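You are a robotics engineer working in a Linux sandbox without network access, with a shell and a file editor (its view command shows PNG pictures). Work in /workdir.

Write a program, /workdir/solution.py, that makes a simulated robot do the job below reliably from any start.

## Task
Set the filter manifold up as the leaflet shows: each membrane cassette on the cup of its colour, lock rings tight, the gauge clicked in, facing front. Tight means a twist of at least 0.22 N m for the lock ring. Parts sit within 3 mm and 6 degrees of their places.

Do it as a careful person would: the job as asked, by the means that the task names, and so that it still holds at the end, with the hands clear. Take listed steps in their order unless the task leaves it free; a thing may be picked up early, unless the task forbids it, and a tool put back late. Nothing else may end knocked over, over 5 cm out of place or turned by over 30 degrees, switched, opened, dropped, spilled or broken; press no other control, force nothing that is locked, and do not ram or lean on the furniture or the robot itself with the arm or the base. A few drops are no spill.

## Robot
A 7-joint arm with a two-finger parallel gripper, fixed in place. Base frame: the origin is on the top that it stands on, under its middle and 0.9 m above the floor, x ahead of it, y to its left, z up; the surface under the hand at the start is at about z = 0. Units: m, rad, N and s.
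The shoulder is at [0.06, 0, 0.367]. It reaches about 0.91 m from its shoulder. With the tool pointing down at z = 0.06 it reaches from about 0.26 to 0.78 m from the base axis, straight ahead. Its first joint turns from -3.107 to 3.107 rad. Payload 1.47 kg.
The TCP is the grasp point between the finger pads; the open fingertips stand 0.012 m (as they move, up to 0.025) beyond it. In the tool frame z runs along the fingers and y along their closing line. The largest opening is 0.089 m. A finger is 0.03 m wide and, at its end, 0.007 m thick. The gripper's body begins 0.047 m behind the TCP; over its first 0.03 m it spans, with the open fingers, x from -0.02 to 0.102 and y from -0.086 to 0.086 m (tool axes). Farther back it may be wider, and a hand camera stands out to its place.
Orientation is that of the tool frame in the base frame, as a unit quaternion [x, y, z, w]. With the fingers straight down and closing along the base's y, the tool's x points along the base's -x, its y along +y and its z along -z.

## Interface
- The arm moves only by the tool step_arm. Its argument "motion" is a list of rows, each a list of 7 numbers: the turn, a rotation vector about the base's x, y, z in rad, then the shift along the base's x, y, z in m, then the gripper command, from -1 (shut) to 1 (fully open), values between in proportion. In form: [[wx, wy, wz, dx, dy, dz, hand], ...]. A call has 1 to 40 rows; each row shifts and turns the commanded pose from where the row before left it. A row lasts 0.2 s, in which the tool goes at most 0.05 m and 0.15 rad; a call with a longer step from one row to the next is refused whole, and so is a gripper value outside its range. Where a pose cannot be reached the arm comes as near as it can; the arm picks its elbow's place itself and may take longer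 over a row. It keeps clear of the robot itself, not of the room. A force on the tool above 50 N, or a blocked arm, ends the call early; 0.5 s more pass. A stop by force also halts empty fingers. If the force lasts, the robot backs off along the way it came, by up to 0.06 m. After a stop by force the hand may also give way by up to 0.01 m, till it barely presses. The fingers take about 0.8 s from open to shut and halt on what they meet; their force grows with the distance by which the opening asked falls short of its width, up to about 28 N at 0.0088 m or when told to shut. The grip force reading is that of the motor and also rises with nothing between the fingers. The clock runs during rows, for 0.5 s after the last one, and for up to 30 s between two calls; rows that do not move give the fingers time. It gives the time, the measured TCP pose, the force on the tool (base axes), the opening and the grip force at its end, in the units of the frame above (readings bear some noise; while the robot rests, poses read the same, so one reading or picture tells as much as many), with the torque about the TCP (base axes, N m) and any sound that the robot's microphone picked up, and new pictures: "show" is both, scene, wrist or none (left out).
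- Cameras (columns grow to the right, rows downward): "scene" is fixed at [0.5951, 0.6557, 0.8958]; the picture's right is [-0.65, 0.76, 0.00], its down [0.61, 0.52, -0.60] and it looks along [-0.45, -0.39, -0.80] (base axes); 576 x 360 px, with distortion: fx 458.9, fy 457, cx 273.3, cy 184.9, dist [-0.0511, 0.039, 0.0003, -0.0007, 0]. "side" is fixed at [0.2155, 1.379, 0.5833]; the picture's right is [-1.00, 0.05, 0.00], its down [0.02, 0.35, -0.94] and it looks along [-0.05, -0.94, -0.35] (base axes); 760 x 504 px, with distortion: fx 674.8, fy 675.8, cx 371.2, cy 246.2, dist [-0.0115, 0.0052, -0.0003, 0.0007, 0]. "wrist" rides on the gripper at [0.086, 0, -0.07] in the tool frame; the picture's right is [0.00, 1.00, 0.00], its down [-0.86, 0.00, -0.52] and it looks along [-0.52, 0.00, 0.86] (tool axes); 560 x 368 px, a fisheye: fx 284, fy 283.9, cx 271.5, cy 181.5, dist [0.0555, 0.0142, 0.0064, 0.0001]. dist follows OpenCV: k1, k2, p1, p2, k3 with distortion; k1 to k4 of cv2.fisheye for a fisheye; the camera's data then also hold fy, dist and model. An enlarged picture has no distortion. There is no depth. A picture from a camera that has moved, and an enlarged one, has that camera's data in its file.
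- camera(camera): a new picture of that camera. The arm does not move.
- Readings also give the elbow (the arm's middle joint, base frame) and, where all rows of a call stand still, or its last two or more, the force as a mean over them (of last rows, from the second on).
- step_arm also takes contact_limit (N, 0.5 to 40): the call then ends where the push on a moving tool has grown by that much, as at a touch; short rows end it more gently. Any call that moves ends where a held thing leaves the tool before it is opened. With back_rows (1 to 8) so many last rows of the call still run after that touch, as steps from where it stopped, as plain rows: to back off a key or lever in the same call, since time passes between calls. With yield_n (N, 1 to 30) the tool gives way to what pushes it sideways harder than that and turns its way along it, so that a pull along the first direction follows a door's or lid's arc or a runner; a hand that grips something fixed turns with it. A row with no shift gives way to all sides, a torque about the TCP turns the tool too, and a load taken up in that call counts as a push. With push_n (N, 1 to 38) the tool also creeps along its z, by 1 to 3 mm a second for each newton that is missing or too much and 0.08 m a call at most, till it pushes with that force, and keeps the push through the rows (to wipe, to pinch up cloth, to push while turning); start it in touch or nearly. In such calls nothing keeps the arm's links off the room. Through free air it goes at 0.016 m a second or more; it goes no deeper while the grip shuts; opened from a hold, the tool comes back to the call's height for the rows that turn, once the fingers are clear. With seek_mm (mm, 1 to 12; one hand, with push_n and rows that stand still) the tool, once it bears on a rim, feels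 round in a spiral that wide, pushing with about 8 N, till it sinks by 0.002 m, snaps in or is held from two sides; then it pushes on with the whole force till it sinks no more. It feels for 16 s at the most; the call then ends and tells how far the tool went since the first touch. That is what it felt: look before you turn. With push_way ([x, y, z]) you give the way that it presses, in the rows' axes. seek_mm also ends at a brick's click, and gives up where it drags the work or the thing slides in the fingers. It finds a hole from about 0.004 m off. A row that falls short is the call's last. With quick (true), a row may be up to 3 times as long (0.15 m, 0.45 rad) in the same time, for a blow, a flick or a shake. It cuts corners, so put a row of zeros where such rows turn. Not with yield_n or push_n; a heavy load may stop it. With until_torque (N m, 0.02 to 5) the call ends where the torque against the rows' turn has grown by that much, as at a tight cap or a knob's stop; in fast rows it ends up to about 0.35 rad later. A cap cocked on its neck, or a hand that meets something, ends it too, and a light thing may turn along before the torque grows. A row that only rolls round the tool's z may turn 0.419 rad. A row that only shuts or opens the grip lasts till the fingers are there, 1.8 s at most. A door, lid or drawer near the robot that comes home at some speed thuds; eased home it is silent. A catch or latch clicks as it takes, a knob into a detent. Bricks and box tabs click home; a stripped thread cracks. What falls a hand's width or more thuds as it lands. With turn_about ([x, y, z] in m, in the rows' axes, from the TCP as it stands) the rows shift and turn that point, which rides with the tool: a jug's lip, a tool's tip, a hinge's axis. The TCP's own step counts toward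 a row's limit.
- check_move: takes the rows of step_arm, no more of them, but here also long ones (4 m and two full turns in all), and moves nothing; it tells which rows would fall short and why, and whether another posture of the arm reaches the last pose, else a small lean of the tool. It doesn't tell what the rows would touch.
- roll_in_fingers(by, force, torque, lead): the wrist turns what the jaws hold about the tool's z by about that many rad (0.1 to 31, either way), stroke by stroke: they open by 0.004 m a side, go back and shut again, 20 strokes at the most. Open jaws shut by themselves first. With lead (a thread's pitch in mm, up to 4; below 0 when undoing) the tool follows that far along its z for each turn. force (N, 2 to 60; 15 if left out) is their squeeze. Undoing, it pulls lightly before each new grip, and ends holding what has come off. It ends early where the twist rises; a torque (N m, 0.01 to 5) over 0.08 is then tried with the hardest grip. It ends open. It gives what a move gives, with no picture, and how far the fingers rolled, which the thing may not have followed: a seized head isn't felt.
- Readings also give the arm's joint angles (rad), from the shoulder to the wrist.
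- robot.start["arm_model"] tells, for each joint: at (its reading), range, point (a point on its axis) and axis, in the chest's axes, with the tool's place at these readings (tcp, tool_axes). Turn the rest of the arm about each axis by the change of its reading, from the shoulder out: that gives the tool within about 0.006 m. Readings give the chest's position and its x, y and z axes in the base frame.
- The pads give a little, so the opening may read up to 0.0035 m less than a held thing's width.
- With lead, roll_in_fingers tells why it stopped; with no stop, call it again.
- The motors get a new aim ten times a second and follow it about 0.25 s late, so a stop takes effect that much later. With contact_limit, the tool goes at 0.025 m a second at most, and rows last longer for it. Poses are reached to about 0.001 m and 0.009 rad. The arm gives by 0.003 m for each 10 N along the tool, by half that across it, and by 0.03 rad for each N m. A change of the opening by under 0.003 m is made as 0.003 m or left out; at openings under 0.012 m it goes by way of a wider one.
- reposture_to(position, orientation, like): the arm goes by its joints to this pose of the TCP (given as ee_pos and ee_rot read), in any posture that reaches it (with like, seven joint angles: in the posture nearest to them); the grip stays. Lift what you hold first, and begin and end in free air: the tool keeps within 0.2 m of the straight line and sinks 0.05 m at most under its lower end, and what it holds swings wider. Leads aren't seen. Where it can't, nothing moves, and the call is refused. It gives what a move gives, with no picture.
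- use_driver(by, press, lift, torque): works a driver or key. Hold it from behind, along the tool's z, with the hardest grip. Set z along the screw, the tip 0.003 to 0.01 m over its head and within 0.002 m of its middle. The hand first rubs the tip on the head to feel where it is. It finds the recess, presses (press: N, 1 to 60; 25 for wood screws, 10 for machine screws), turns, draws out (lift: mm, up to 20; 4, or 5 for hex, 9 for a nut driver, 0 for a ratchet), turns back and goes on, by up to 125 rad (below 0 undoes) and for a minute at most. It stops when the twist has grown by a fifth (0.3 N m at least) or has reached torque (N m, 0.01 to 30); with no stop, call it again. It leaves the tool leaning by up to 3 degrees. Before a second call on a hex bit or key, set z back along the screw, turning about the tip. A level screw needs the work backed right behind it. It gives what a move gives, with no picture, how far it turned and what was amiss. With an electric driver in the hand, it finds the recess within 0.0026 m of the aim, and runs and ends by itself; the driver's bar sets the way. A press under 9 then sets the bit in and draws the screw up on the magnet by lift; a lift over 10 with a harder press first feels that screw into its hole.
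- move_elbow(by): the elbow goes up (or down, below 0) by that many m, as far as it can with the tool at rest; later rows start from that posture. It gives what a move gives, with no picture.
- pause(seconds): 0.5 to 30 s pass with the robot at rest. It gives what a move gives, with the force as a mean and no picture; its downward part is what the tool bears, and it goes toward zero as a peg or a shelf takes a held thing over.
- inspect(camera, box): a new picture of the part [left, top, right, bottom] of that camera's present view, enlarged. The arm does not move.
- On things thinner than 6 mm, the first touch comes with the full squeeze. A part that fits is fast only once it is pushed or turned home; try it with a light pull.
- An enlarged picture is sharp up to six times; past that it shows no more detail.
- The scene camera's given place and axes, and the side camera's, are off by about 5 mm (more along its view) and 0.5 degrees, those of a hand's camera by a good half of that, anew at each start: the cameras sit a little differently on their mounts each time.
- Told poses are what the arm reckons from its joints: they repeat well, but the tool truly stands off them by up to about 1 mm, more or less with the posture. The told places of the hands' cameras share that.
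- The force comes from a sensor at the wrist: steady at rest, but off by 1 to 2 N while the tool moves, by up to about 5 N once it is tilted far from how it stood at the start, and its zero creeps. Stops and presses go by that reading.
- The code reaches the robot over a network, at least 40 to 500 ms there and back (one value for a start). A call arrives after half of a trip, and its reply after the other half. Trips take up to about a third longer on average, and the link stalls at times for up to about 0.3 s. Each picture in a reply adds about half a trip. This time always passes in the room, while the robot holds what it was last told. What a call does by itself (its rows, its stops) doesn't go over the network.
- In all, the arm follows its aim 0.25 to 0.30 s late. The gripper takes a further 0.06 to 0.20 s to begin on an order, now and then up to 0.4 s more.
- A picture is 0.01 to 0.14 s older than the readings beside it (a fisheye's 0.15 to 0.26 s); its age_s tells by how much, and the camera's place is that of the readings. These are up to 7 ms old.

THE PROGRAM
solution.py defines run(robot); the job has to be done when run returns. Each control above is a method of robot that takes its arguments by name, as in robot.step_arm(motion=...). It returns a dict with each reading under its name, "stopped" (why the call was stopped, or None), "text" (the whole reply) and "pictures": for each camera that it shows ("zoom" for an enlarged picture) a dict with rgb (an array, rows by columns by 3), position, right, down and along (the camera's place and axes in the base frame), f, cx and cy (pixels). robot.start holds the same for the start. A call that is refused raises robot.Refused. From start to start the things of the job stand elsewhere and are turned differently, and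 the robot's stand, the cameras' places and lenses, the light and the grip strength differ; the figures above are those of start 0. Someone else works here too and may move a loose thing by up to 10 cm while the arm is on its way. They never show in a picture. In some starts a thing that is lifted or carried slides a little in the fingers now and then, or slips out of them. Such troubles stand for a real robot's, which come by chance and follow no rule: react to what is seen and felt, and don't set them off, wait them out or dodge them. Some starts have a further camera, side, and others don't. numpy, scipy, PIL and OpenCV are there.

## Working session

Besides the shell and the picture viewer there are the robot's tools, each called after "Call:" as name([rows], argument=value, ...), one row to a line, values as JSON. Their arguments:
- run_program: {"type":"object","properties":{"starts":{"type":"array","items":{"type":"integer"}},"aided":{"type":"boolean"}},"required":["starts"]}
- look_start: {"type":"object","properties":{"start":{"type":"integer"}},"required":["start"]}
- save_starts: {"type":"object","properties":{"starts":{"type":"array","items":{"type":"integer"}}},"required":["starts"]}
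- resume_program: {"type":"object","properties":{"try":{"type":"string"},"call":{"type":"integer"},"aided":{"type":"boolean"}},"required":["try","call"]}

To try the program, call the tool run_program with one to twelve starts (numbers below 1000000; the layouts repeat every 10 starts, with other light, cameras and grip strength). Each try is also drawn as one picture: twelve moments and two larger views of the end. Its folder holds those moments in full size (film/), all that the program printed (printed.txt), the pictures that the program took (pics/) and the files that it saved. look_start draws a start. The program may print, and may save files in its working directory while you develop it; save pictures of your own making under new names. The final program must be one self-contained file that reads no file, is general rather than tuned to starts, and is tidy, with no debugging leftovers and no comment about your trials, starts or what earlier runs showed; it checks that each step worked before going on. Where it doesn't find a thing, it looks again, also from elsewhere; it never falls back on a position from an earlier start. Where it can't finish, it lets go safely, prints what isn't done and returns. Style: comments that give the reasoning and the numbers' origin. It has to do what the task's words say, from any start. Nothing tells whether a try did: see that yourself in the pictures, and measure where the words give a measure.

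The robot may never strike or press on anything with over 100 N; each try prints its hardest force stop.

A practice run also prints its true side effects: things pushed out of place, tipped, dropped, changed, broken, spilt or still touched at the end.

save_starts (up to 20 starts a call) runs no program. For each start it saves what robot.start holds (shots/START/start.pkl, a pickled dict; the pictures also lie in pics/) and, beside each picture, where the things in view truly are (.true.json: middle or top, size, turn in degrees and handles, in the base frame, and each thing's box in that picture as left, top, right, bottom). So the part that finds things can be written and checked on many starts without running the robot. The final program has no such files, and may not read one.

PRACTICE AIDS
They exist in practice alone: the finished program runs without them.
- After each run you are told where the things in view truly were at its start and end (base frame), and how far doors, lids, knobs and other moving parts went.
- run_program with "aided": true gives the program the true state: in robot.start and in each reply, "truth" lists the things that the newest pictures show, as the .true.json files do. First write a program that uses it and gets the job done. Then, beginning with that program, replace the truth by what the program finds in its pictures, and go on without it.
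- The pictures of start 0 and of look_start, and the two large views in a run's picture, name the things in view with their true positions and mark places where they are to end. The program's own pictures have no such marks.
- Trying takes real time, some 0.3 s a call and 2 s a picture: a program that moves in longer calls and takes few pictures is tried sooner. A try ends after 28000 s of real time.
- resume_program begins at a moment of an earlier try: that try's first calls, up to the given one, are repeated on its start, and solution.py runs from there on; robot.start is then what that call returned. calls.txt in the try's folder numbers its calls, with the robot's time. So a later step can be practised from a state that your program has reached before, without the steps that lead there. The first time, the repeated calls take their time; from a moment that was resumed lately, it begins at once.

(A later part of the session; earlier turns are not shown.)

```bash
cd /workdir; ls; wc -l src/*.py dev/*; cat src/a_head.py src/b_kin.py src/c_body.py
```

```text
dev
pics
runs
shots
solution.py
src
start0
      85 src/a_head.py
      75 src/b_kin.py
     202 src/c_body.py
     110 src/d_arm.py
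     280 src/e_see.py
     250 src/f_parts.py
     146 src/g_survey.py
     156 src/h_eye.py
     187 src/i_plan.py
     143 src/j_scout.py
     278 src/k_job.py
       2 dev/F3.pkl
       9 dev/L.py
       5 dev/build.sh
      35 dev/cal.py
      31 dev/cal2.py
      29 dev/env.py
       9 dev/exp.sh
      50 dev/fit1.py
      24 dev/fit2.py
       1 dev/he3.npy
       1 dev/he3b.npy
      16 dev/held.py
      27 dev/k0.py
      40 dev/lib0.py
      81 dev/lib1.py
   11085 dev/m_scene.png
   24540 dev/m_side.png
   12857 dev/m_wrist.png
       5 dev/meas.py
      18 dev/mont.py
      33 dev/plan.py
      22 dev/r.py
      53 dev/rims.py
       4 dev/sub.py
       4 dev/sv.py
      12 dev/t.py
      19 dev/t2.py
      11 dev/truths.py
    5321 dev/v.png
      13 dev/v.py
    5876 dev/v1.png
    8094 dev/v2.png
      95 dev/wrap.py
   70334 total
"""Set up the three-cup filter manifold in the leaflet's order.

The wrist camera surveys the bench; then supports, cassettes, funnels, lock rings and the gauge are
fitted one by one.  Each part is measured just before it is gripped, again in the fingers, and once
more on its seat.  Lengths are in metres and angles in radians unless a name or comment says mm.
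"""
import copy
import heapq
from dataclasses import dataclass, field
from functools import cache, cached_property
from itertools import combinations, permutations

import cv2
import numpy as np
from scipy.optimize import least_squares
from scipy.spatial.transform import Rotation

MM = 0.001
UP = np.array([0.0, 0.0, 1.0])


class Failed(Exception):
    """A step did not work; the text says which and why."""


class Slipped(Failed):
    """The part in the fingers got away."""


def unit(v):
    return v / np.maximum(np.linalg.norm(v, axis=-1, keepdims=True), 1e-12)


def wrap(angle):
    return (angle + np.pi) % (2 * np.pi) - np.pi


def turn(axis, angle):
    """Rotation matrices about coordinate axis 0, 1 or 2, for one angle or an array of them."""
    angle = np.asarray(angle, float)
    i, j = (axis + 1) % 3, (axis + 2) % 3
    m = np.zeros(angle.shape + (3, 3))
    m[..., axis, axis] = 1
    m[..., i, i] = m[..., j, j] = np.cos(angle)
    m[..., j, i] = np.sin(angle)
    m[..., i, j] = -np.sin(angle)
    return m


def rotation(vector):
    return Rotation.from_rotvec(vector).as_matrix()


def rotation_vector(matrix):
    return Rotation.from_matrix(matrix).as_rotvec()


def pose(axes=None, place=None):
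    """4 x 4 transforms from axes (as columns) and places; either may be a stack."""
    axes = np.eye(3) if axes is None else np.asarray(axes, float)
    place = np.zeros(3) if place is None else np.asarray(place, float)
    m = np.zeros(np.broadcast_shapes(axes.shape[:-2], place.shape[:-1]) + (4, 4))
    m[..., :3, :3], m[..., :3, 3], m[..., 3, 3] = axes, place, 1
    return m


def shifted(frame, by):
    moved = frame.copy()
    moved[..., :3, 3] += by
    return moved


def carry(frame, points):
    """Points (n x 3) given in a frame, or in each of a stack of frames, in the frame's parent."""
    return np.asarray(points) @ np.swapaxes(frame[..., :3, :3], -1, -2) + frame[..., None, :3, 3]


def angle_between(a, b):
    return np.arccos(np.clip(np.sum(unit(a) * unit(b), axis=-1), -1, 1))


def in_line(places):
    """A level frame in the middle of some places, with x from the first to the last."""
    span = places[-1] - places[0]
    return pose(turn(2, np.arctan2(span[1], span[0])), np.mean(places, 0))


# ---------------------------------------------------------------------------------------------
# Kinematics.  The lengths and ranges are those of robot.start["arm_model"].  The joints turn
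# about z and y in turn; each entry of LINKS leads from one joint to the next.
# ---------------------------------------------------------------------------------------------
LINKS = np.array([[0.06, 0, 0.367], [0, 0, 0], [0, 0, 0.293], [0.0525, 0, 0],
                  [-0.0775, 0, 0.3425], [0, 0, 0], [-0.076, 0, 0.097]])
SHOULDER = LINKS[0]
FLANGE_TO_TCP = pose(turn(2, np.pi), [0, 0, 0.1498])
JOINT_LOW = np.array([-3.05, -2.02, -3.05, -0.05, -3.05, -1.65, -3.05])
JOINT_HIGH = np.array([3.05, 2.05, 3.05, 3.15, 3.05, 3.1, 3.05])


def link_frames(joints):
    """The frames of the seven links and, last, of the tool, for joint angles (... x 7)."""
    frames, frame = [], np.eye(4)
    for i in range(7):
        frame = frame @ pose(turn(2 - i % 2, joints[..., i]), LINKS[i])
        frames.append(frame)
    return frames + [frame @ FLANGE_TO_TCP]


def solve_joints(tool, last_joint):
    """Closed-form inverse kinematics with the last joint as the free parameter.

    The last joint fixes the wrist's centre, its distance from the shoulder fixes the elbow's bend,
    and the forearm has to be square to the sixth axis.  That leaves two swivels of the elbow times
    two ways of the shoulder: the result is ... x 4 x 7, with NaN where there is no solution.
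    """
    link6 = tool[..., :3, :3] @ turn(2, -np.pi - np.asarray(last_joint))
    reach = tool[..., :3, 3] - link6 @ (LINKS[6] + FLANGE_TO_TCP[:3, 3]) - SHOULDER
    upper, fore = LINKS[2] + LINKS[3], LINKS[4]
    lengths = np.linalg.norm([upper, fore], axis=1)
    found = []
    with np.errstate(invalid="ignore", divide="ignore"):
        bend = np.arccos((np.sum(reach ** 2, -1) - np.sum(lengths ** 2)) / (2 * lengths.prod()))
        q4 = bend + np.arctan2(upper[0], upper[2]) - np.arctan2(fore[0], fore[2])
        chord = upper + turn(1, q4) @ fore
        lead = (q4 - np.arctan2(chord[..., 0], chord[..., 2]))[..., None]
        line, sixth = unit(reach), link6[..., 1]
        along = np.sum(line * sixth, -1, keepdims=True)
        across = unit(sixth - along * line)
        share = -along / np.tan(lead) / np.sqrt(1 - along ** 2)
        for swivel in (1, -1):
            side = share * across + swivel * np.sqrt(1 - share ** 2) * np.cross(line, across)
            forearm, hinge = line * np.cos(lead) + side * np.sin(lead), np.cross(line, side)
            link4 = np.stack([np.cross(hinge, forearm), hinge, forearm], -1)
            s, w = link4 @ turn(1, -q4), np.swapaxes(link4, -1, -2) @ link6
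            q5, q6 = np.arctan2(-w[..., 0, 1], w[..., 1, 1]), np.arctan2(-w[..., 2, 0], w[..., 2, 2])
            for way in (1, -1):
                q1 = np.arctan2(way * s[..., 1, 2], way * s[..., 0, 2])
                q2 = way * np.arccos(np.clip(s[..., 2, 2], -1, 1))
                q3 = np.arctan2(way * s[..., 2, 1], -way * s[..., 2, 0])
                found.append(np.stack(np.broadcast_arrays(q1, q2, q3, q4, q5, q6, wrap(last_joint)), -1))
    return np.stack(found, -2)


def joint_room(joints):
    """How far the nearest joint is from the end of its range (negative beyond it)."""
    return np.nan_to_num(np.minimum(joints - JOINT_LOW, JOINT_HIGH - joints).min(-1), nan=-1.0)


def follow(joints, tool):
    """Postures that reach `tool` from nearby ones with the least joint motion; NaN where none does."""
    for _ in range(7):
        frames = np.stack(link_frames(joints), -3)
        hand = frames[..., 7, :3, :]
        axes = np.stack([frames[..., i, :3, 2 - i % 2] for i in range(7)], -2)
        rates = np.concatenate([np.cross(axes, hand[..., None, :, 3] - frames[..., :7, :3, 3]), 0.3 * axes], -1)
        twist = np.cross(hand[..., :3], tool[..., :3, :3], axis=-2).sum(-1) / 2
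        miss = np.concatenate([tool[..., :3, 3] - hand[..., 3], 0.3 * twist], -1)
        step = rates @ np.linalg.solve(np.swapaxes(rates, -1, -2) @ rates + 2e-5 * np.eye(6), miss[..., None])
        joints = joints + np.clip(step[..., 0], -0.3, 0.3)
    return np.where(np.linalg.norm(miss, axis=-1, keepdims=True) < 0.3 * MM, joints, np.nan)


# ---------------------------------------------------------------------------------------------
# Room to move.  The robot is a set of balls (x, y, z, radius), everything else boxes and drums.
# The sizes are from the robot's description and from measuring it in the fixed cameras' pictures.
# ---------------------------------------------------------------------------------------------
FULL_OPENING = 0.0888
PAD_HALF_WIDTH, PAD_LENGTH, PAD_THICKNESS = 15 * MM, 38 * MM, 7 * MM
ARM_BALLS = [np.array(link) * MM for link in (
    [(0, 0, -80, 46), (0, 0, 0, 50), (0, -45, 0, 48)],
    [(0, -80, 0, 44), (0, -75, 55, 44), (0, -45, 100, 44), (0, -10, 140, 44), (0, 0, 195, 44)],
    [(15, 0, -45, 44), (52, 10, 0, 44), (52, -40, 0, 44)],
    [(0, -75, 0, 42), (-40, -70, 40, 40), (-77, -50, 80, 40), (-77, 0, 100, 40), (-77, 0, 165, 39)],
    [(0, 0, -120, 39), (0, 25, -70, 38), (0, 45, 0, 38)],
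    [(0, 0, 0, 40), (-76, 0, -5, 41), (-76, 0, 50, 40)])]


@dataclass(eq=False)
class Solid:
    """A box with these half sizes, or a drum (radius, half height), to be kept `margin` clear."""
    frame: np.ndarray
    half: tuple
    margin: float = 2 * MM

    def distance(self, points):
        p = np.abs((points - self.frame[:3, 3]) @ self.frame[:3, :3])
        x, y, z = p[..., 0], p[..., 1], p[..., 2]
        over = [a - b for a, b in zip((np.hypot(x, y), z) if len(self.half) == 2 else (x, y, z), self.half)]
        outside = np.sqrt(sum(np.maximum(o, 0) ** 2 for o in over))
        return outside + np.minimum(np.maximum.reduce(over), 0) - self.margin


def box(frame, low, high, margin=2 * MM):
    low, high = np.array(low, float), np.array(high, float)
    return Solid(frame @ pose(place=(low + high) / 2), tuple((high - low) / 2), margin)


def drum(frame, radius, low, high, margin=2 * MM):
    return Solid(frame @ pose(place=[0, 0, (low + high) / 2]), (radius, (high - low) / 2), margin)


# The stand: plate, foot, flange, column and mast, with the margins that the robot's controller keeps.
STAND = [box(pose(), (-0.14, -0.125, 0.064), (0.135, 0.215, 0.10), 5 * MM),
         drum(pose(), 0.11, 0, 0.064, 9 * MM),
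         drum(pose(place=[0.06, 0, 0]), 0.063, 0.10, 0.112, 9 * MM),
         drum(pose(place=[0.06, 0, 0]), 0.047, 0.10, 0.30, 9 * MM),
         drum(pose(place=[-0.11, 0.175, 0]), 0.03, 0.10, 0.55, 15 * MM),
         drum(pose(place=[-0.11, 0.175, 0]), 0.08, 0.55, 0.85, 15 * MM)]
BENCH = box(pose(), (-3, -3, -1), (3, 3, 0), 1.9 * MM)


def fingertip(opening):
    """How far the fingertips stand beyond the TCP: they swing on 55 mm links, from 12 to 25 mm."""
    return np.sqrt(0.055 ** 2 - (opening / 2 - 0.009) ** 2) - 0.030


def hand_balls(opening):
    """The gripper and its camera in the tool frame.  Corners that matter are balls of radius 0."""
    y, z = opening / 2 / MM, fingertip(opening) / MM
    finger = [(x, y + 3.5, z - back, 3.5) for x in (-11.5, -4, 4, 11.5) for back in (3.5, 14, 24, 34.5)]
    finger += [(x, y + out, z, 0) for x in (-15, -7, 0, 7, 15) for out in (0, 7)]
    finger += [(0, y + 7, z - back, 7) for back in (16, 28, 40)]
    finger += [(x, y + 14, z - back, 0) for x in (-7, 7) for back in (9, 24, 39)]
    finger += [(0, y + 10 + 9 * k, z - 44 - 10 * k, 9) for k in range(4)]
    finger += [(0, y / 2 + 36, z / 2 - 84, 10)]
    body = [(x, y, -57, 10) for x in (-12, 0, 12) for y in range(-42, 43, 14)]
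    body += [(0, y, -78, 26) for y in (-27, 0, 27)] + [(0, y, -105, 33) for y in (-19, 19)]
    body += [(0, 0, -135, 41), (0, 0, -170, 40), (-40, 0, -92, 15), (-40, 0, -110, 15)]
    body += [(-55, y, z, 0) for y in (-18, 18) for z in (-80, -122)]
    camera = [(x, y, z, 0) for x, z in ((75, -76), (97, -63), (110, -85), (88, -98)) for y in (-13, 13)]
    camera += [(92.5, 0, -81, 14), (50, 0, -130, 7), (65, 0, -115, 7), (78, 0, -102, 7)]
    return np.r_[finger, np.array(finger) * [1, -1, 1, 1], body, camera] * MM


def gap(centres, radii, solids, far=0.06):
    """The least distance of each set of balls (... x n x 3) from the solids, counted up to `far`."""
    least = np.full(centres.shape[:-2], far)
    middle = centres.mean(-2)
    spread = np.linalg.norm(centres - middle[..., None, :], axis=-1).max(-1) + radii.max()
    for solid in solids:
        near = solid.distance(middle) - spread < least
        if near.any():
            least[near] = np.minimum(least[near], (solid.distance(centres[near]) - radii).min(-1))
    return least


def hand_gap(tools, balls, solids):
    return gap(carry(tools, balls[:, :3]), balls[:, 3], solids)


def arm_gap(joints, balls, solids):
    """The least distance of the arm from the solids and from itself; `balls` ride on the tool."""
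    frames = link_frames(joints)
    large = balls[(balls[:, 3] >= 9 * MM) & (balls[:, 2] > -0.15) & (balls[:, 3] != 10 * MM)]
    links = [(carry(frame, b[:, :3]), b[:, 3]) for frame, b in zip(frames[:6] + frames[7:], ARM_BALLS + [large])]

    def joined(*numbers):
        return (np.concatenate([links[i][0] for i in numbers], -2), np.concatenate([links[i][1] for i in numbers]))

    least = gap(*joined(2, 3, 4, 5), solids)
    for (a, ra), (b, rb) in ((joined(0, 1), joined(4, 5, 6)), (joined(3, 4), joined(6))):
        apart = np.linalg.norm(a[..., :, None, :] - b[..., None, :, :], axis=-1) - ra[:, None] - rb
        least = np.minimum(least, apart.min((-1, -2)) - 6 * MM)
    return least


def crowding(distance, roomy):
    """A cost that is 0 from `roomy` on, 1 at a touch and infinite beyond it."""
    return np.where(distance < 0, np.inf, (1 - np.minimum(distance / roomy, 1)) ** 2)


def rough_postures(tools, now):
    """All postures for tool poses (... x 4 x 4) and their costs, with no regard to obstacles.

    The wrist is tried all round the tool's axis.  Near the stand only a wrist that is turned
    sideways or inward reaches; elsewhere the plain posture with the elbow up is the cheapest.
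    """
    outward = np.einsum("...i,...ij->...j", tools[..., :3, 3] - SHOULDER, tools[..., :3, :3])
    last_joint = np.radians(np.arange(0, 360, 8)) - np.arctan2(outward[..., 1], outward[..., 0])[..., None]
    q = solve_joints(tools[..., None, :, :], last_joint).reshape(*tools.shape[:-2], 4 * 45, 7)
    cost = crowding(joint_room(q) - 0.03, 0.25)
    valid = np.isfinite(cost)
    frames = link_frames(q[valid])
    cost[valid] += angle_between(frames[3][:, :3, 1], np.cross(UP, frames[4][:, :3, 3] - SHOULDER))
    cost[valid] += 0.15 * np.abs(q[valid][:, [2, 4]]).sum(1) + 0.1 * np.abs(q[valid] - now).max(1, initial=0)
    return q, cost


def posture_path(tools, balls, solids, now):
    """The best posture for a short move through `tools`, as (cost, joints at each pose)."""
    q, cost = rough_postures(tools[-1], now)
    order = np.argsort(cost)[:min(30, np.isfinite(cost).sum())]
    if not len(order):
        return np.inf, None
    path = [q[order]]
    for tool in tools[-2::-1]:
        path.insert(0, follow(np.nan_to_num(path[0]), tool))
    cost = cost[order] + crowding(joint_room(np.array(path)).min(0) - 0.02, 0.25)
    path = np.nan_to_num(path)
    cost += 0.5 * np.abs(np.diff(path[..., :6], axis=0)).max((0, 2), initial=0)
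    cost += 2 * crowding(arm_gap(path, balls, solids).min(0), 0.03)
    return cost.min(), path[:, cost.argmin()]


def detours(start, goal):
    """Postures worth going by: both ends raised, and plain ones high over the bench."""
    nodes = []
    for joints in (start, goal):
        tool = link_frames(joints)[-1]
        bearing = np.arctan2(tool[1, 3], tool[0, 3] - SHOULDER[0])
        nodes += [[bearing, -0.3, 0, bend, 0, np.pi + 0.3 - bend, joints[6]] for bend in (2.2, 2.5)]
        nodes += [[bearing, -0.45, 0, 2.3, *joints[4:]], [joints[0], joints[1] / 2, joints[2], 2.2, *joints[4:]]]
        for rise in (0.04, 0.08, 0.14, 0.22):
            postures, costs = rough_postures(shifted(tool, rise * UP), joints)
            if np.isfinite(costs).any():
                joints = min(postures[np.isfinite(costs)], key=lambda q: np.linalg.norm(q - joints))
                nodes.append(joints)
    return np.array(nodes)


def route(start, goal, balls, solids, floor, scatter=0.0):
    """Waypoints between two postures, joined by straight moves in joint space; None if there are none.

    It is the shortest way through a small graph of detours, to which `scatter` adds random ones.
    Away from its ends the hand keeps 25 mm from everything and above `floor`.
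    """
    def room(joints):
        tools = link_frames(joints)[-1]
        lowest = (carry(tools, balls[:, :3])[..., 2] - balls[:, 3]).min(-1)
        return np.minimum(hand_gap(tools, balls, solids), arm_gap(joints, balls, solids)), lowest, tools[:, :3, 3]

    end_room, end_low, ends = room(np.array([start, goal]))

    def clear(joints):
        free, lowest, places = room(joints)
        away = np.linalg.norm(places[:, None] - ends, axis=-1)
        aside = np.linalg.norm(places[:, None, :2] - ends[:, :2], axis=-1)
        needed = np.minimum(0.025, (np.minimum(end_room, 0.01) - 3 * MM + 0.1 * away).min(1))
        return (free >= needed) & (lowest >= np.minimum(floor, (end_low - 0.01 + aside).min(1)))

    def passable(a, b):
        steps = np.linspace(a, b, int(np.abs(b - a).max() / 0.035) + 2)
        return clear(steps[::8]).all() and clear(steps).all()

    nodes = detours(start, goal)
    if scatter:
        nodes = np.r_[nodes, np.random.default_rng().normal(np.tile(nodes, (4, 1)), scatter)]
    nodes = nodes[joint_room(nodes) > 0.02]
    nodes = [start, goal, *nodes[clear(nodes)]]
    queue, done = [(0.0, 0.0, [0])], set()
    while queue:
        _, length, path = heapq.heappop(queue)
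        here = path[-1]
        if here in done or (len(path) > 1 and not passable(nodes[path[-2]], nodes[here])):
            continue
        if here == 1:
            return [nodes[i] for i in path[1:]]
        done.add(here)
        for i in set(range(len(nodes))) - done:
            so_far = length + np.abs(nodes[i] - nodes[here]).max() + 0.3
            heapq.heappush(queue, (so_far + np.abs(goal - nodes[i]).max(), so_far, path + [i]))
    return None
```

```bash
cd /workdir; cat src/d_arm.py src/e_see.py
```

```text
# ---------------------------------------------------------------------------------------------
# The arm.
# ---------------------------------------------------------------------------------------------
class Arm:
    """Moves in absolute poses.  The robot's rows are relative, so the commanded pose is tracked."""

    def __init__(self, robot):
        self.robot = robot
        self.state = robot.start
        self.aim = self.tool
        self.opening = min(self.width, FULL_OPENING)
        self.at_rest = False
        self.holding = None  # the width of what the fingers hold
        self.heard = ""

    @property
    def tool(self):
        return pose(Rotation.from_quat(self.state["ee_rot"]).as_matrix(), self.state["ee_pos"])

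    @property
    def joints(self):
        return np.array(self.state["joint angles"])

    @property
    def width(self):
        return self.state["grip_width"]

    def note(self, reply):
        """Take in a reply; False if the robot stopped early.  Fingers that close on mean a lost part."""
        self.state, self.at_rest = reply, False
        self.heard += str(reply.get("heard") or "")
        if reply["stopped"]:
            self.aim = self.tool
        if self.holding and (self.width < self.holding - 7 * MM or "left the tool" in str(reply["stopped"])):
            raise Slipped("the part slipped out of the fingers")
        return not reply["stopped"]

    def rest(self):
        """Wait till the arm stands still: it follows 0.3 s late, and pictures are up to 0.26 s old."""
        if not self.at_rest:
            self.note(self.robot.pause(seconds=0.5))
            self.at_rest = True

    def rows(self, targets, step=np.inf, step_angle=np.inf):
        rows = []
        for start, end in zip([self.aim, *targets], targets):
            shift, spin = end[:3, 3] - start[:3, 3], rotation_vector(end[:3, :3] @ start[:3, :3].T)
            count = int(max(1, np.ceil(np.linalg.norm(shift) / step), np.ceil(np.linalg.norm(spin) / step_angle)))
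            rows += [np.r_[spin / count, shift / count, 2 * self.opening / FULL_OPENING - 1].tolist()] * count
        return rows

    def move(self, *targets, step=0.03, step_angle=0.14, **limits):
        """Go straight through some poses, in rows of at most these steps; False if the robot stopped on the way."""
        rows, self.aim = self.rows(targets, step, step_angle), targets[-1]
        return all(self.note(self.robot.step_arm(motion=rows[i:i + 40], **limits)) for i in range(0, len(rows), 40))

    def grip(self, opening):
        self.opening = float(np.clip(opening, 0, FULL_OPENING))
        self.move(self.aim)

    def reaches(self, targets):
        """Whether the controller can go straight through these poses from the present posture."""
        return "would fall short" not in self.robot.check_move(motion=self.rows(targets))["text"]

    def repose(self, joints):
        """Go to a posture by the joints; False if the controller refuses, as it may with a flipped wrist."""
        tool = link_frames(joints)[-1]
        try:
            reply = self.robot.reposture_to(position=tool[:3, 3].tolist(), like=joints.tolist(),
                                            orientation=Rotation.from_matrix(tool[:3, :3]).as_quat().tolist())
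        except self.robot.Refused:
            return False
        self.aim = tool
        if not self.note(reply):
            raise Failed("the arm was stopped on its way")
        return True

    def glide(self, joints, leeway):
        """Take the tool the same way by plain rows, which is gentler.  The controller then places the elbow
        itself, so this is done only where following the tool leads to within `leeway` of the posture."""
        count = int((np.abs(joints - self.joints) / np.r_[[0.2] * 6, 0.4]).max()) + 1
        tools, followed = link_frames(np.linspace(self.joints, joints, count + 1)[1:])[-1], self.joints
        for tool in tools:
            followed = follow(np.nan_to_num(followed), tool)
        if not (np.abs(followed - joints).max() < leeway and self.reaches(tools)):
            return False
        if not self.move(*tools):
            raise Failed("the arm was stopped on its way")
        return True

    def pass_through(self, waypoint):
        """Go straight to a posture; a part is carried gently, so that it isn't flung far if it slips.

        The controller does not see the room, so it gets legs so short that they leave it no choice of its own.
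        """
        if self.holding and self.glide(waypoint, 0.5) and np.abs(waypoint - self.joints).max() < 0.35:
            return True
        legs = int((np.abs(waypoint - self.joints) / [1.2, 0.8, 1.2, 0.8, 1.6, 1.2, 6.2]).max()) + 1
        return all(self.repose(joints) or self.glide(joints, 1.0)
                   for joints in np.linspace(self.joints, waypoint, legs + 1)[1:])

    def travel(self, goal, balls, solids, floor):
        """Go to a posture round the solids; False if there is no way or the robot would not take it."""
        for scatter in (0, 0.2, 0.4):
            waypoints = route(self.joints, goal, balls, solids, floor, scatter)
            if waypoints and all(self.pass_through(waypoint) for waypoint in waypoints):
                return True
        return False


# ---------------------------------------------------------------------------------------------
# Seeing.  Every part is made of turned shapes, so its outline in a picture is a few circles and
# wall lines.  Poses are found by how well the picture's edges run along that outline, which
# depends little on light or colour cast.
# ---------------------------------------------------------------------------------------------
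class Lathe:
    """A turned shape, in mm: its section (r, z), the circles that show as edges, and its walls."""
    CELL = 0.25 * MM

    def __init__(self, section, rims, walls=(), frame=None):
        self.rims, self.walls = np.array(rims) * MM, np.array(walls).reshape(-1, 3) * MM
        self.frame = pose() if frame is None else frame
        self.opaque = np.zeros((400, 128), np.uint8)
        if section:
            cells = np.round(np.array(section) * MM / self.CELL).astype(np.int32) + [0, 8]
            cv2.fillPoly(self.opaque, [cells], 1)
            self.opaque = cv2.erode(self.opaque, np.ones((3, 3), np.uint8))

    def outline(self, eye, spacing):
        """Points on the outline as seen from `eye`, and its direction at each, in the shape's frame."""
        points, along = [], []
        for radius, z in self.rims:
            a = np.linspace(0, 2 * np.pi, max(10, int(2 * np.pi * radius / spacing)), endpoint=False) + z / MM
            points.append(np.c_[radius * np.cos(a), radius * np.sin(a), np.full(len(a), z)])
            along.append(np.c_[-np.sin(a), np.cos(a), 0 * a])
        for radius, low, high in self.walls:
            if np.hypot(*eye[:2]) > radius:
                z = np.linspace(low, high, int((high - low) / spacing) + 3)[1:-1]
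                for side in (-1, 1):
                    a = np.arctan2(eye[1], eye[0]) + side * np.arccos(radius / np.hypot(*eye[:2]))
                    points.append(np.c_[0 * z + radius * np.cos(a), 0 * z + radius * np.sin(a), z])
                    along.append(np.tile(UP, (len(z), 1)))
        return np.concatenate(points), np.concatenate(along)

    def hides(self, points, eye):
        """Whether the shape stands between points and the eye, both in the shape's frame."""
        way = unit(eye - points)
        nearest = np.maximum(np.sum(([0, 0, 0.04] - points) * way, -1) - 0.05, 0)
        steps = points[:, None] + way[:, None] * (nearest[:, None] + np.arange(0.7, 100, 1.4) * MM)[..., None]
        column = np.minimum(np.hypot(steps[..., 0], steps[..., 1]) / self.CELL + 0.5, 127).astype(int)
        row = np.clip(steps[..., 2] / self.CELL + 8.5, 0, 399).astype(int)
        return self.opaque[row, column].any(1)


def blocks(solid, points, eye):
    """Whether a solid, taken as a box, stands between points and the eye."""
    half = np.array(solid.half if len(solid.half) == 3 else (solid.half[0], *solid.half))
    into = np.linalg.inv(solid.frame)
    start, end = carry(into, points), carry(into, np.atleast_2d(eye))
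    way = end - start + 1e-12
    first, second = (-half - start) / way, (half - start) / way
    return np.maximum(np.minimum(first, second).max(1), 0) < np.minimum(np.maximum(first, second).min(1), 1)


def finger_boxes(tool, opening):
    """What the fingers hide from the wrist camera: pads, ribs and links, with 1 mm to spare."""
    y, z = opening / 2 / MM, fingertip(opening) / MM
    sizes = [((-16, y - 0.5, z - 40), (16, y + 8, z + 1)), ((-9, y + 5, z - 50), (9, y + 16, z - 7)),
             ((-18, y - 4, z - 90), (18, y + 50, z - 38))]
    return [box(tool @ pose(turn(2, side)), np.array(low) * MM, np.array(high) * MM)
            for side in (0, np.pi) for low, high in sizes]


def sample(image, pixels):
    flat = pixels.reshape(-1, pixels.shape[-2], 2).astype(np.float32)
    return cv2.remap(image, flat, None, cv2.INTER_LINEAR).reshape(*pixels.shape[:-1], -1)


CAMERA_ON_TOOL = pose(turn(1, -0.5440) @ turn(2, np.pi / 2), [0.086, 0, -0.07])  # as the robot tells it


class View:
    """A picture of the wrist camera.  `mount` is how the camera truly sits, against its told place,
    and `screens` are the fixed things that block the view; both are kept up to date by their owners."""

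    def __init__(self, picture, opening, mount, screens=()):
        self.rgb, self.mount, self.screens = picture["rgb"], mount, screens
        axes = np.column_stack([picture["right"], picture["down"], picture["along"]])
        self.told = pose(Rotation.from_matrix(axes).as_matrix(), picture["position"])
        self.tool = self.told @ np.linalg.inv(CAMERA_ON_TOOL)
        self.focal = np.array([picture["f"], picture.get("fy", picture["f"])])
        self.centre = np.array([picture["cx"], picture["cy"]])
        self.fisheye = picture["dist"] if picture.get("model") == "fisheye" else None
        self.size = np.array(self.rgb.shape[1::-1])
        self.light = max(float(np.percentile(self.rgb[::4, ::4].max(2), 70)), 1.0)
        self.robot_parts = finger_boxes(self.tool, opening) + [STAND[0], STAND[3]]
        self.fields = {}

    @property
    def frame(self):
        return self.told @ self.mount

    @property
    def eye(self):
        return self.frame[:3, 3]

    def pixels(self, local):
        """Pixels of points that are given in the camera's axes."""
        x, y, z = local[..., 0], local[..., 1], local[..., 2]
        if self.fisheye is None:
            scale = 1 / np.maximum(z, 1e-4)
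        else:
            aside = np.maximum(np.hypot(x, y), 1e-9)
            angle = np.minimum(np.arctan2(aside, z), 1.4)
            scale = angle * np.polyval([*self.fisheye[::-1], 1], angle ** 2) / aside
        return np.stack([x * scale, y * scale], -1) * self.focal + self.centre

    def project(self, points):
        frame = self.frame
        return self.pixels((points - frame[:3, 3]) @ frame[:3, :3])

    def rays(self, pixels):
        """Directions, in the base frame, of pixels of a wide picture."""
        flat = (pixels - self.centre) / self.focal
        angle = bent = np.linalg.norm(flat, axis=-1, keepdims=True)
        for _ in range(12):
            angle = (angle + bent / np.polyval([*self.fisheye[::-1], 1], angle ** 2)) / 2
        return np.c_[unit(flat) * np.sin(angle), np.cos(angle)] @ self.frame[:3, :3].T

    def shows(self, points, border=3):
        pixels = self.project(points)
        seen = np.all((pixels > border) & (pixels < self.size - border), -1)
        for solid in [*self.robot_parts, *self.screens]:
            seen &= ~blocks(solid, points, self.eye)
        return seen

    def pixel_size(self, point):
        return np.linalg.norm(point - self.eye) / self.focal[0]

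    def edges(self, blur):
        """The colour structure tensor as (strength, strength cos 2a, strength sin 2a) and its noise.

        Logarithms make the strength a contrast, the same in shade as in light.  Smoothing the
        tensor merges the two flanks of a thin line into one ridge along its middle.
        """
        if blur not in self.fields:
            image = cv2.GaussianBlur(np.log(self.rgb.astype(np.float32) + 25), (0, 0), 0.7 * blur)
            gx, gy = (cv2.Sobel(image, cv2.CV_32F, *order, scale=blur / 8) for order in ((1, 0), (0, 1)))
            xx, yy, xy = (gx * gx).sum(2), (gy * gy).sum(2), (gx * gy).sum(2)
            tensor = cv2.GaussianBlur(np.dstack([xx + yy, xx - yy, 2 * xy]), (0, 0), 0.8 * blur)
            self.fields[blur] = tensor, max(6 * float(np.percentile(tensor[..., 0], 30)), 0.012 ** 2)
        return self.fields[blur]

    def grain(self, blur):
        """Edge directions alone: each clear edge counts as 1, whatever its contrast."""
        if ("grain", blur) not in self.fields:
            tensor, noise = self.edges(blur)
            self.fields["grain", blur] = tensor[..., 1:] / (tensor[..., :1] + noise)
        return self.fields["grain", blur]

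    def outline(self, shape, frame, spacing, others=()):
        """The visible outline of a shape: points, their pixels' normals, and the visible share."""
        eye, found = self.eye, []
        for lathe in shape:
            at = frame @ lathe.frame
            points, along = lathe.outline(carry(np.linalg.inv(at), [eye])[0], spacing)
            found.append(np.c_[carry(at, points), along @ at[:3, :3].T])
        found = np.concatenate(found)
        counts = []
        for group in ([(shape, frame)], others):
            for lathes, at in group:
                for lathe in lathes:
                    into = np.linalg.inv(at @ lathe.frame)
                    found = found[~lathe.hides(carry(into, found[:, :3]), carry(into, [eye])[0])]
            counts.append(len(found))
        points, along = np.hsplit(found[self.shows(found[:, :3])], 2)
        run = unit(self.project(points + 0.1 * MM * along) - self.project(points))
        return points, run[:, ::-1] * [1, -1], len(points) / max(counts[0], 1)


def match(views, shape, frame, offsets, step, others=()):
    """How well edges run along the outline for each offset of the pose: about 0 by chance, 1 at best.

    `step` is the offsets' spacing; edges are blurred to it, so that none is stepped over.
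    """
    total, weight = np.zeros(len(offsets)), 0.0
    for view in views:
        size = view.pixel_size(frame[:3, 3])
        if np.any(np.abs(view.project(frame[:3, 3]) - view.size / 2) > view.size / 2 + 0.1 / size):
            continue
        points, normals, share = view.outline(shape, frame, 3 * MM + step, others)
        if share < 0.25:
            continue
        blur = float(2 ** (np.round(2 * np.log2(max(0.6 * step / size, 0.7))) / 2))
        seen = view.frame
        local = ((points - seen[:3, 3]) @ seen[:3, :3])[None] + (offsets @ seen[:3, :3])[:, None]
        wanted = np.c_[normals[:, 0] ** 2 - normals[:, 1] ** 2, 2 * normals[:, 0] * normals[:, 1]]
        grain = sample(view.grain(blur), view.pixels(local.astype(np.float32)))
        total += share / size * np.einsum("opk,pk->o", grain, wanted) / len(points)
        weight += share / size
    return total / max(weight, 1e-9)


def grid(reach, step, axes=np.eye(3)[:2]):
    ticks = np.arange(-round(reach / step), round(reach / step) + 1) * step
    return np.stack(np.meshgrid(*[ticks] * len(axes), indexing="ij"), -1).reshape(-1, len(axes)) @ axes


def nudged(frame, change):
    """A pose shifted by change[:3] and turned about its own origin by the rotation vector change[3:]."""
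    return pose(rotation(change[3:]) @ frame[:3, :3], frame[:3, 3] + change[:3])


def edge_marks(view, shape, frame, reach, others=()):
    """For each outline point the best edge within `reach` across it: (point in the shape's frame,
    normal, edge pixel, weight).  Nearer edges are preferred, as chamfers put rims side by side."""
    points, normals, _ = view.outline(shape, frame, 1.2 * MM, others)
    if not len(points):
        return points, normals, normals, np.zeros(0)
    size = view.pixel_size(frame[:3, 3])
    tensor, noise = view.edges(1.4 if size < 0.5 * MM else 0.7)
    span = np.ceil(max(reach / size, 1.5))
    across = np.arange(-span - 0.5, span + 0.6, 0.5)
    pixels = view.project(points)
    t = sample(tensor, pixels[:, None] + normals[:, None] * across[:, None])
    nx, ny = normals.T[:, :, None]
    aligned = np.maximum(t[..., 1] * (nx ** 2 - ny ** 2) + t[..., 2] * 2 * nx * ny, 0)
    left, middle, right = np.sqrt(aligned[:, :-2]), np.sqrt(aligned[:, 1:-1]), np.sqrt(aligned[:, 2:])
    peak = (middle >= left) & (middle > right) & (aligned[:, 1:-1] > 0.6 * t[:, 1:-1, 0])
    rows, best = np.arange(len(points)), np.argmax(peak * middle * np.exp(-(across[1:-1] / span) ** 2 * 1.5), 1)
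    left, middle, right, peak = (a[rows, best] for a in (left, middle, right, peak))
    found = across[1:-1][best] + peak * 0.25 * (right - left) / np.maximum(2 * middle - left - right, 1e-9)
    weight = peak * middle ** 2 / (middle ** 2 + noise)
    return carry(np.linalg.inv(frame), points), normals, pixels + normals * found[:, None], weight


def edge_misses(view, frame, marks):
    """Weighted distances of marked edges from the outline at this pose, in mm on the part."""
    points, normals, pixels, weight = marks
    miss = np.sum((view.project(carry(frame, points)) - pixels) * normals, 1)
    return miss * weight * view.pixel_size(frame[:3, 3]) / MM


def refine(views, shape, frame, spread, others=()):
    """Fit a pose to the edges.  `spread` (6 x n) spans its freedom, each column as long as is likely.

    Returns the pose and the share of its visible outline that has an edge on it.  The edges' errors
    of about 0.1 mm go together, so however many there are, they count as three measurements.
    """
    change = np.zeros(spread.shape[1])
    for reach in (1.2, 0.7, 0.5):
        marks = [edge_marks(view, shape, nudged(frame, spread @ change), reach * MM, others) for view in views]
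        weights = np.concatenate([m[3] for m in marks])

        def misses(x):
            return np.concatenate([edge_misses(v, nudged(frame, spread @ x), m) for v, m in zip(views, marks)])

        scale = reach / 3
        worth = np.sqrt(3 / (weights @ weights + 1)) / 0.1
        change = least_squares(lambda x: np.r_[worth * scale * np.arctan(misses(x) / scale), x], change, max_nfev=12).x
    on_edge = weights * (np.abs(misses(change)) < 0.3 * weights)
    return nudged(frame, spread @ change), on_edge.sum() / max(len(weights), 30)


def freedom(aside, up, tilt, spin=0.0):
    """A spread for `refine`: mm along the bench and upward, rad about level axes and the upright one."""
    spread = np.diag([aside * MM, aside * MM, up * MM, tilt, tilt, spin])
    return spread[:, spread.any(0)]


def climb(views, shape, frame, steps, axes=np.eye(3)[:2], others=()):
    """The best match near a pose, from searches of (reach, step) in mm in turn; returns (score, pose)."""
    for reach, step in np.array(steps) * MM:
        offsets = grid(reach, step, axes)
        scores = match(views, shape, frame, offsets, step, others)
        frame = shifted(frame, offsets[np.argmax(scores - 0.1 * np.linalg.norm(offsets, axis=1))])
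    return scores.max(), frame


def paint(views, shape, frame, circles, at=None):
    """Hue, saturation and brightness (the picture's light parts count as 1) on circles of a shape."""
    found = [np.zeros((0, 3))]
    for view in views:
        points = view.outline([Lathe(None, circles, frame=at)], frame, 2 * MM, [(shape, frame)])[0]
        if len(points):
            rgb = sample(view.rgb, view.project(points)[None]).astype(np.float32)
            found.append(cv2.cvtColor(rgb / view.light, cv2.COLOR_RGB2HSV)[0])
    return np.concatenate(found)
```

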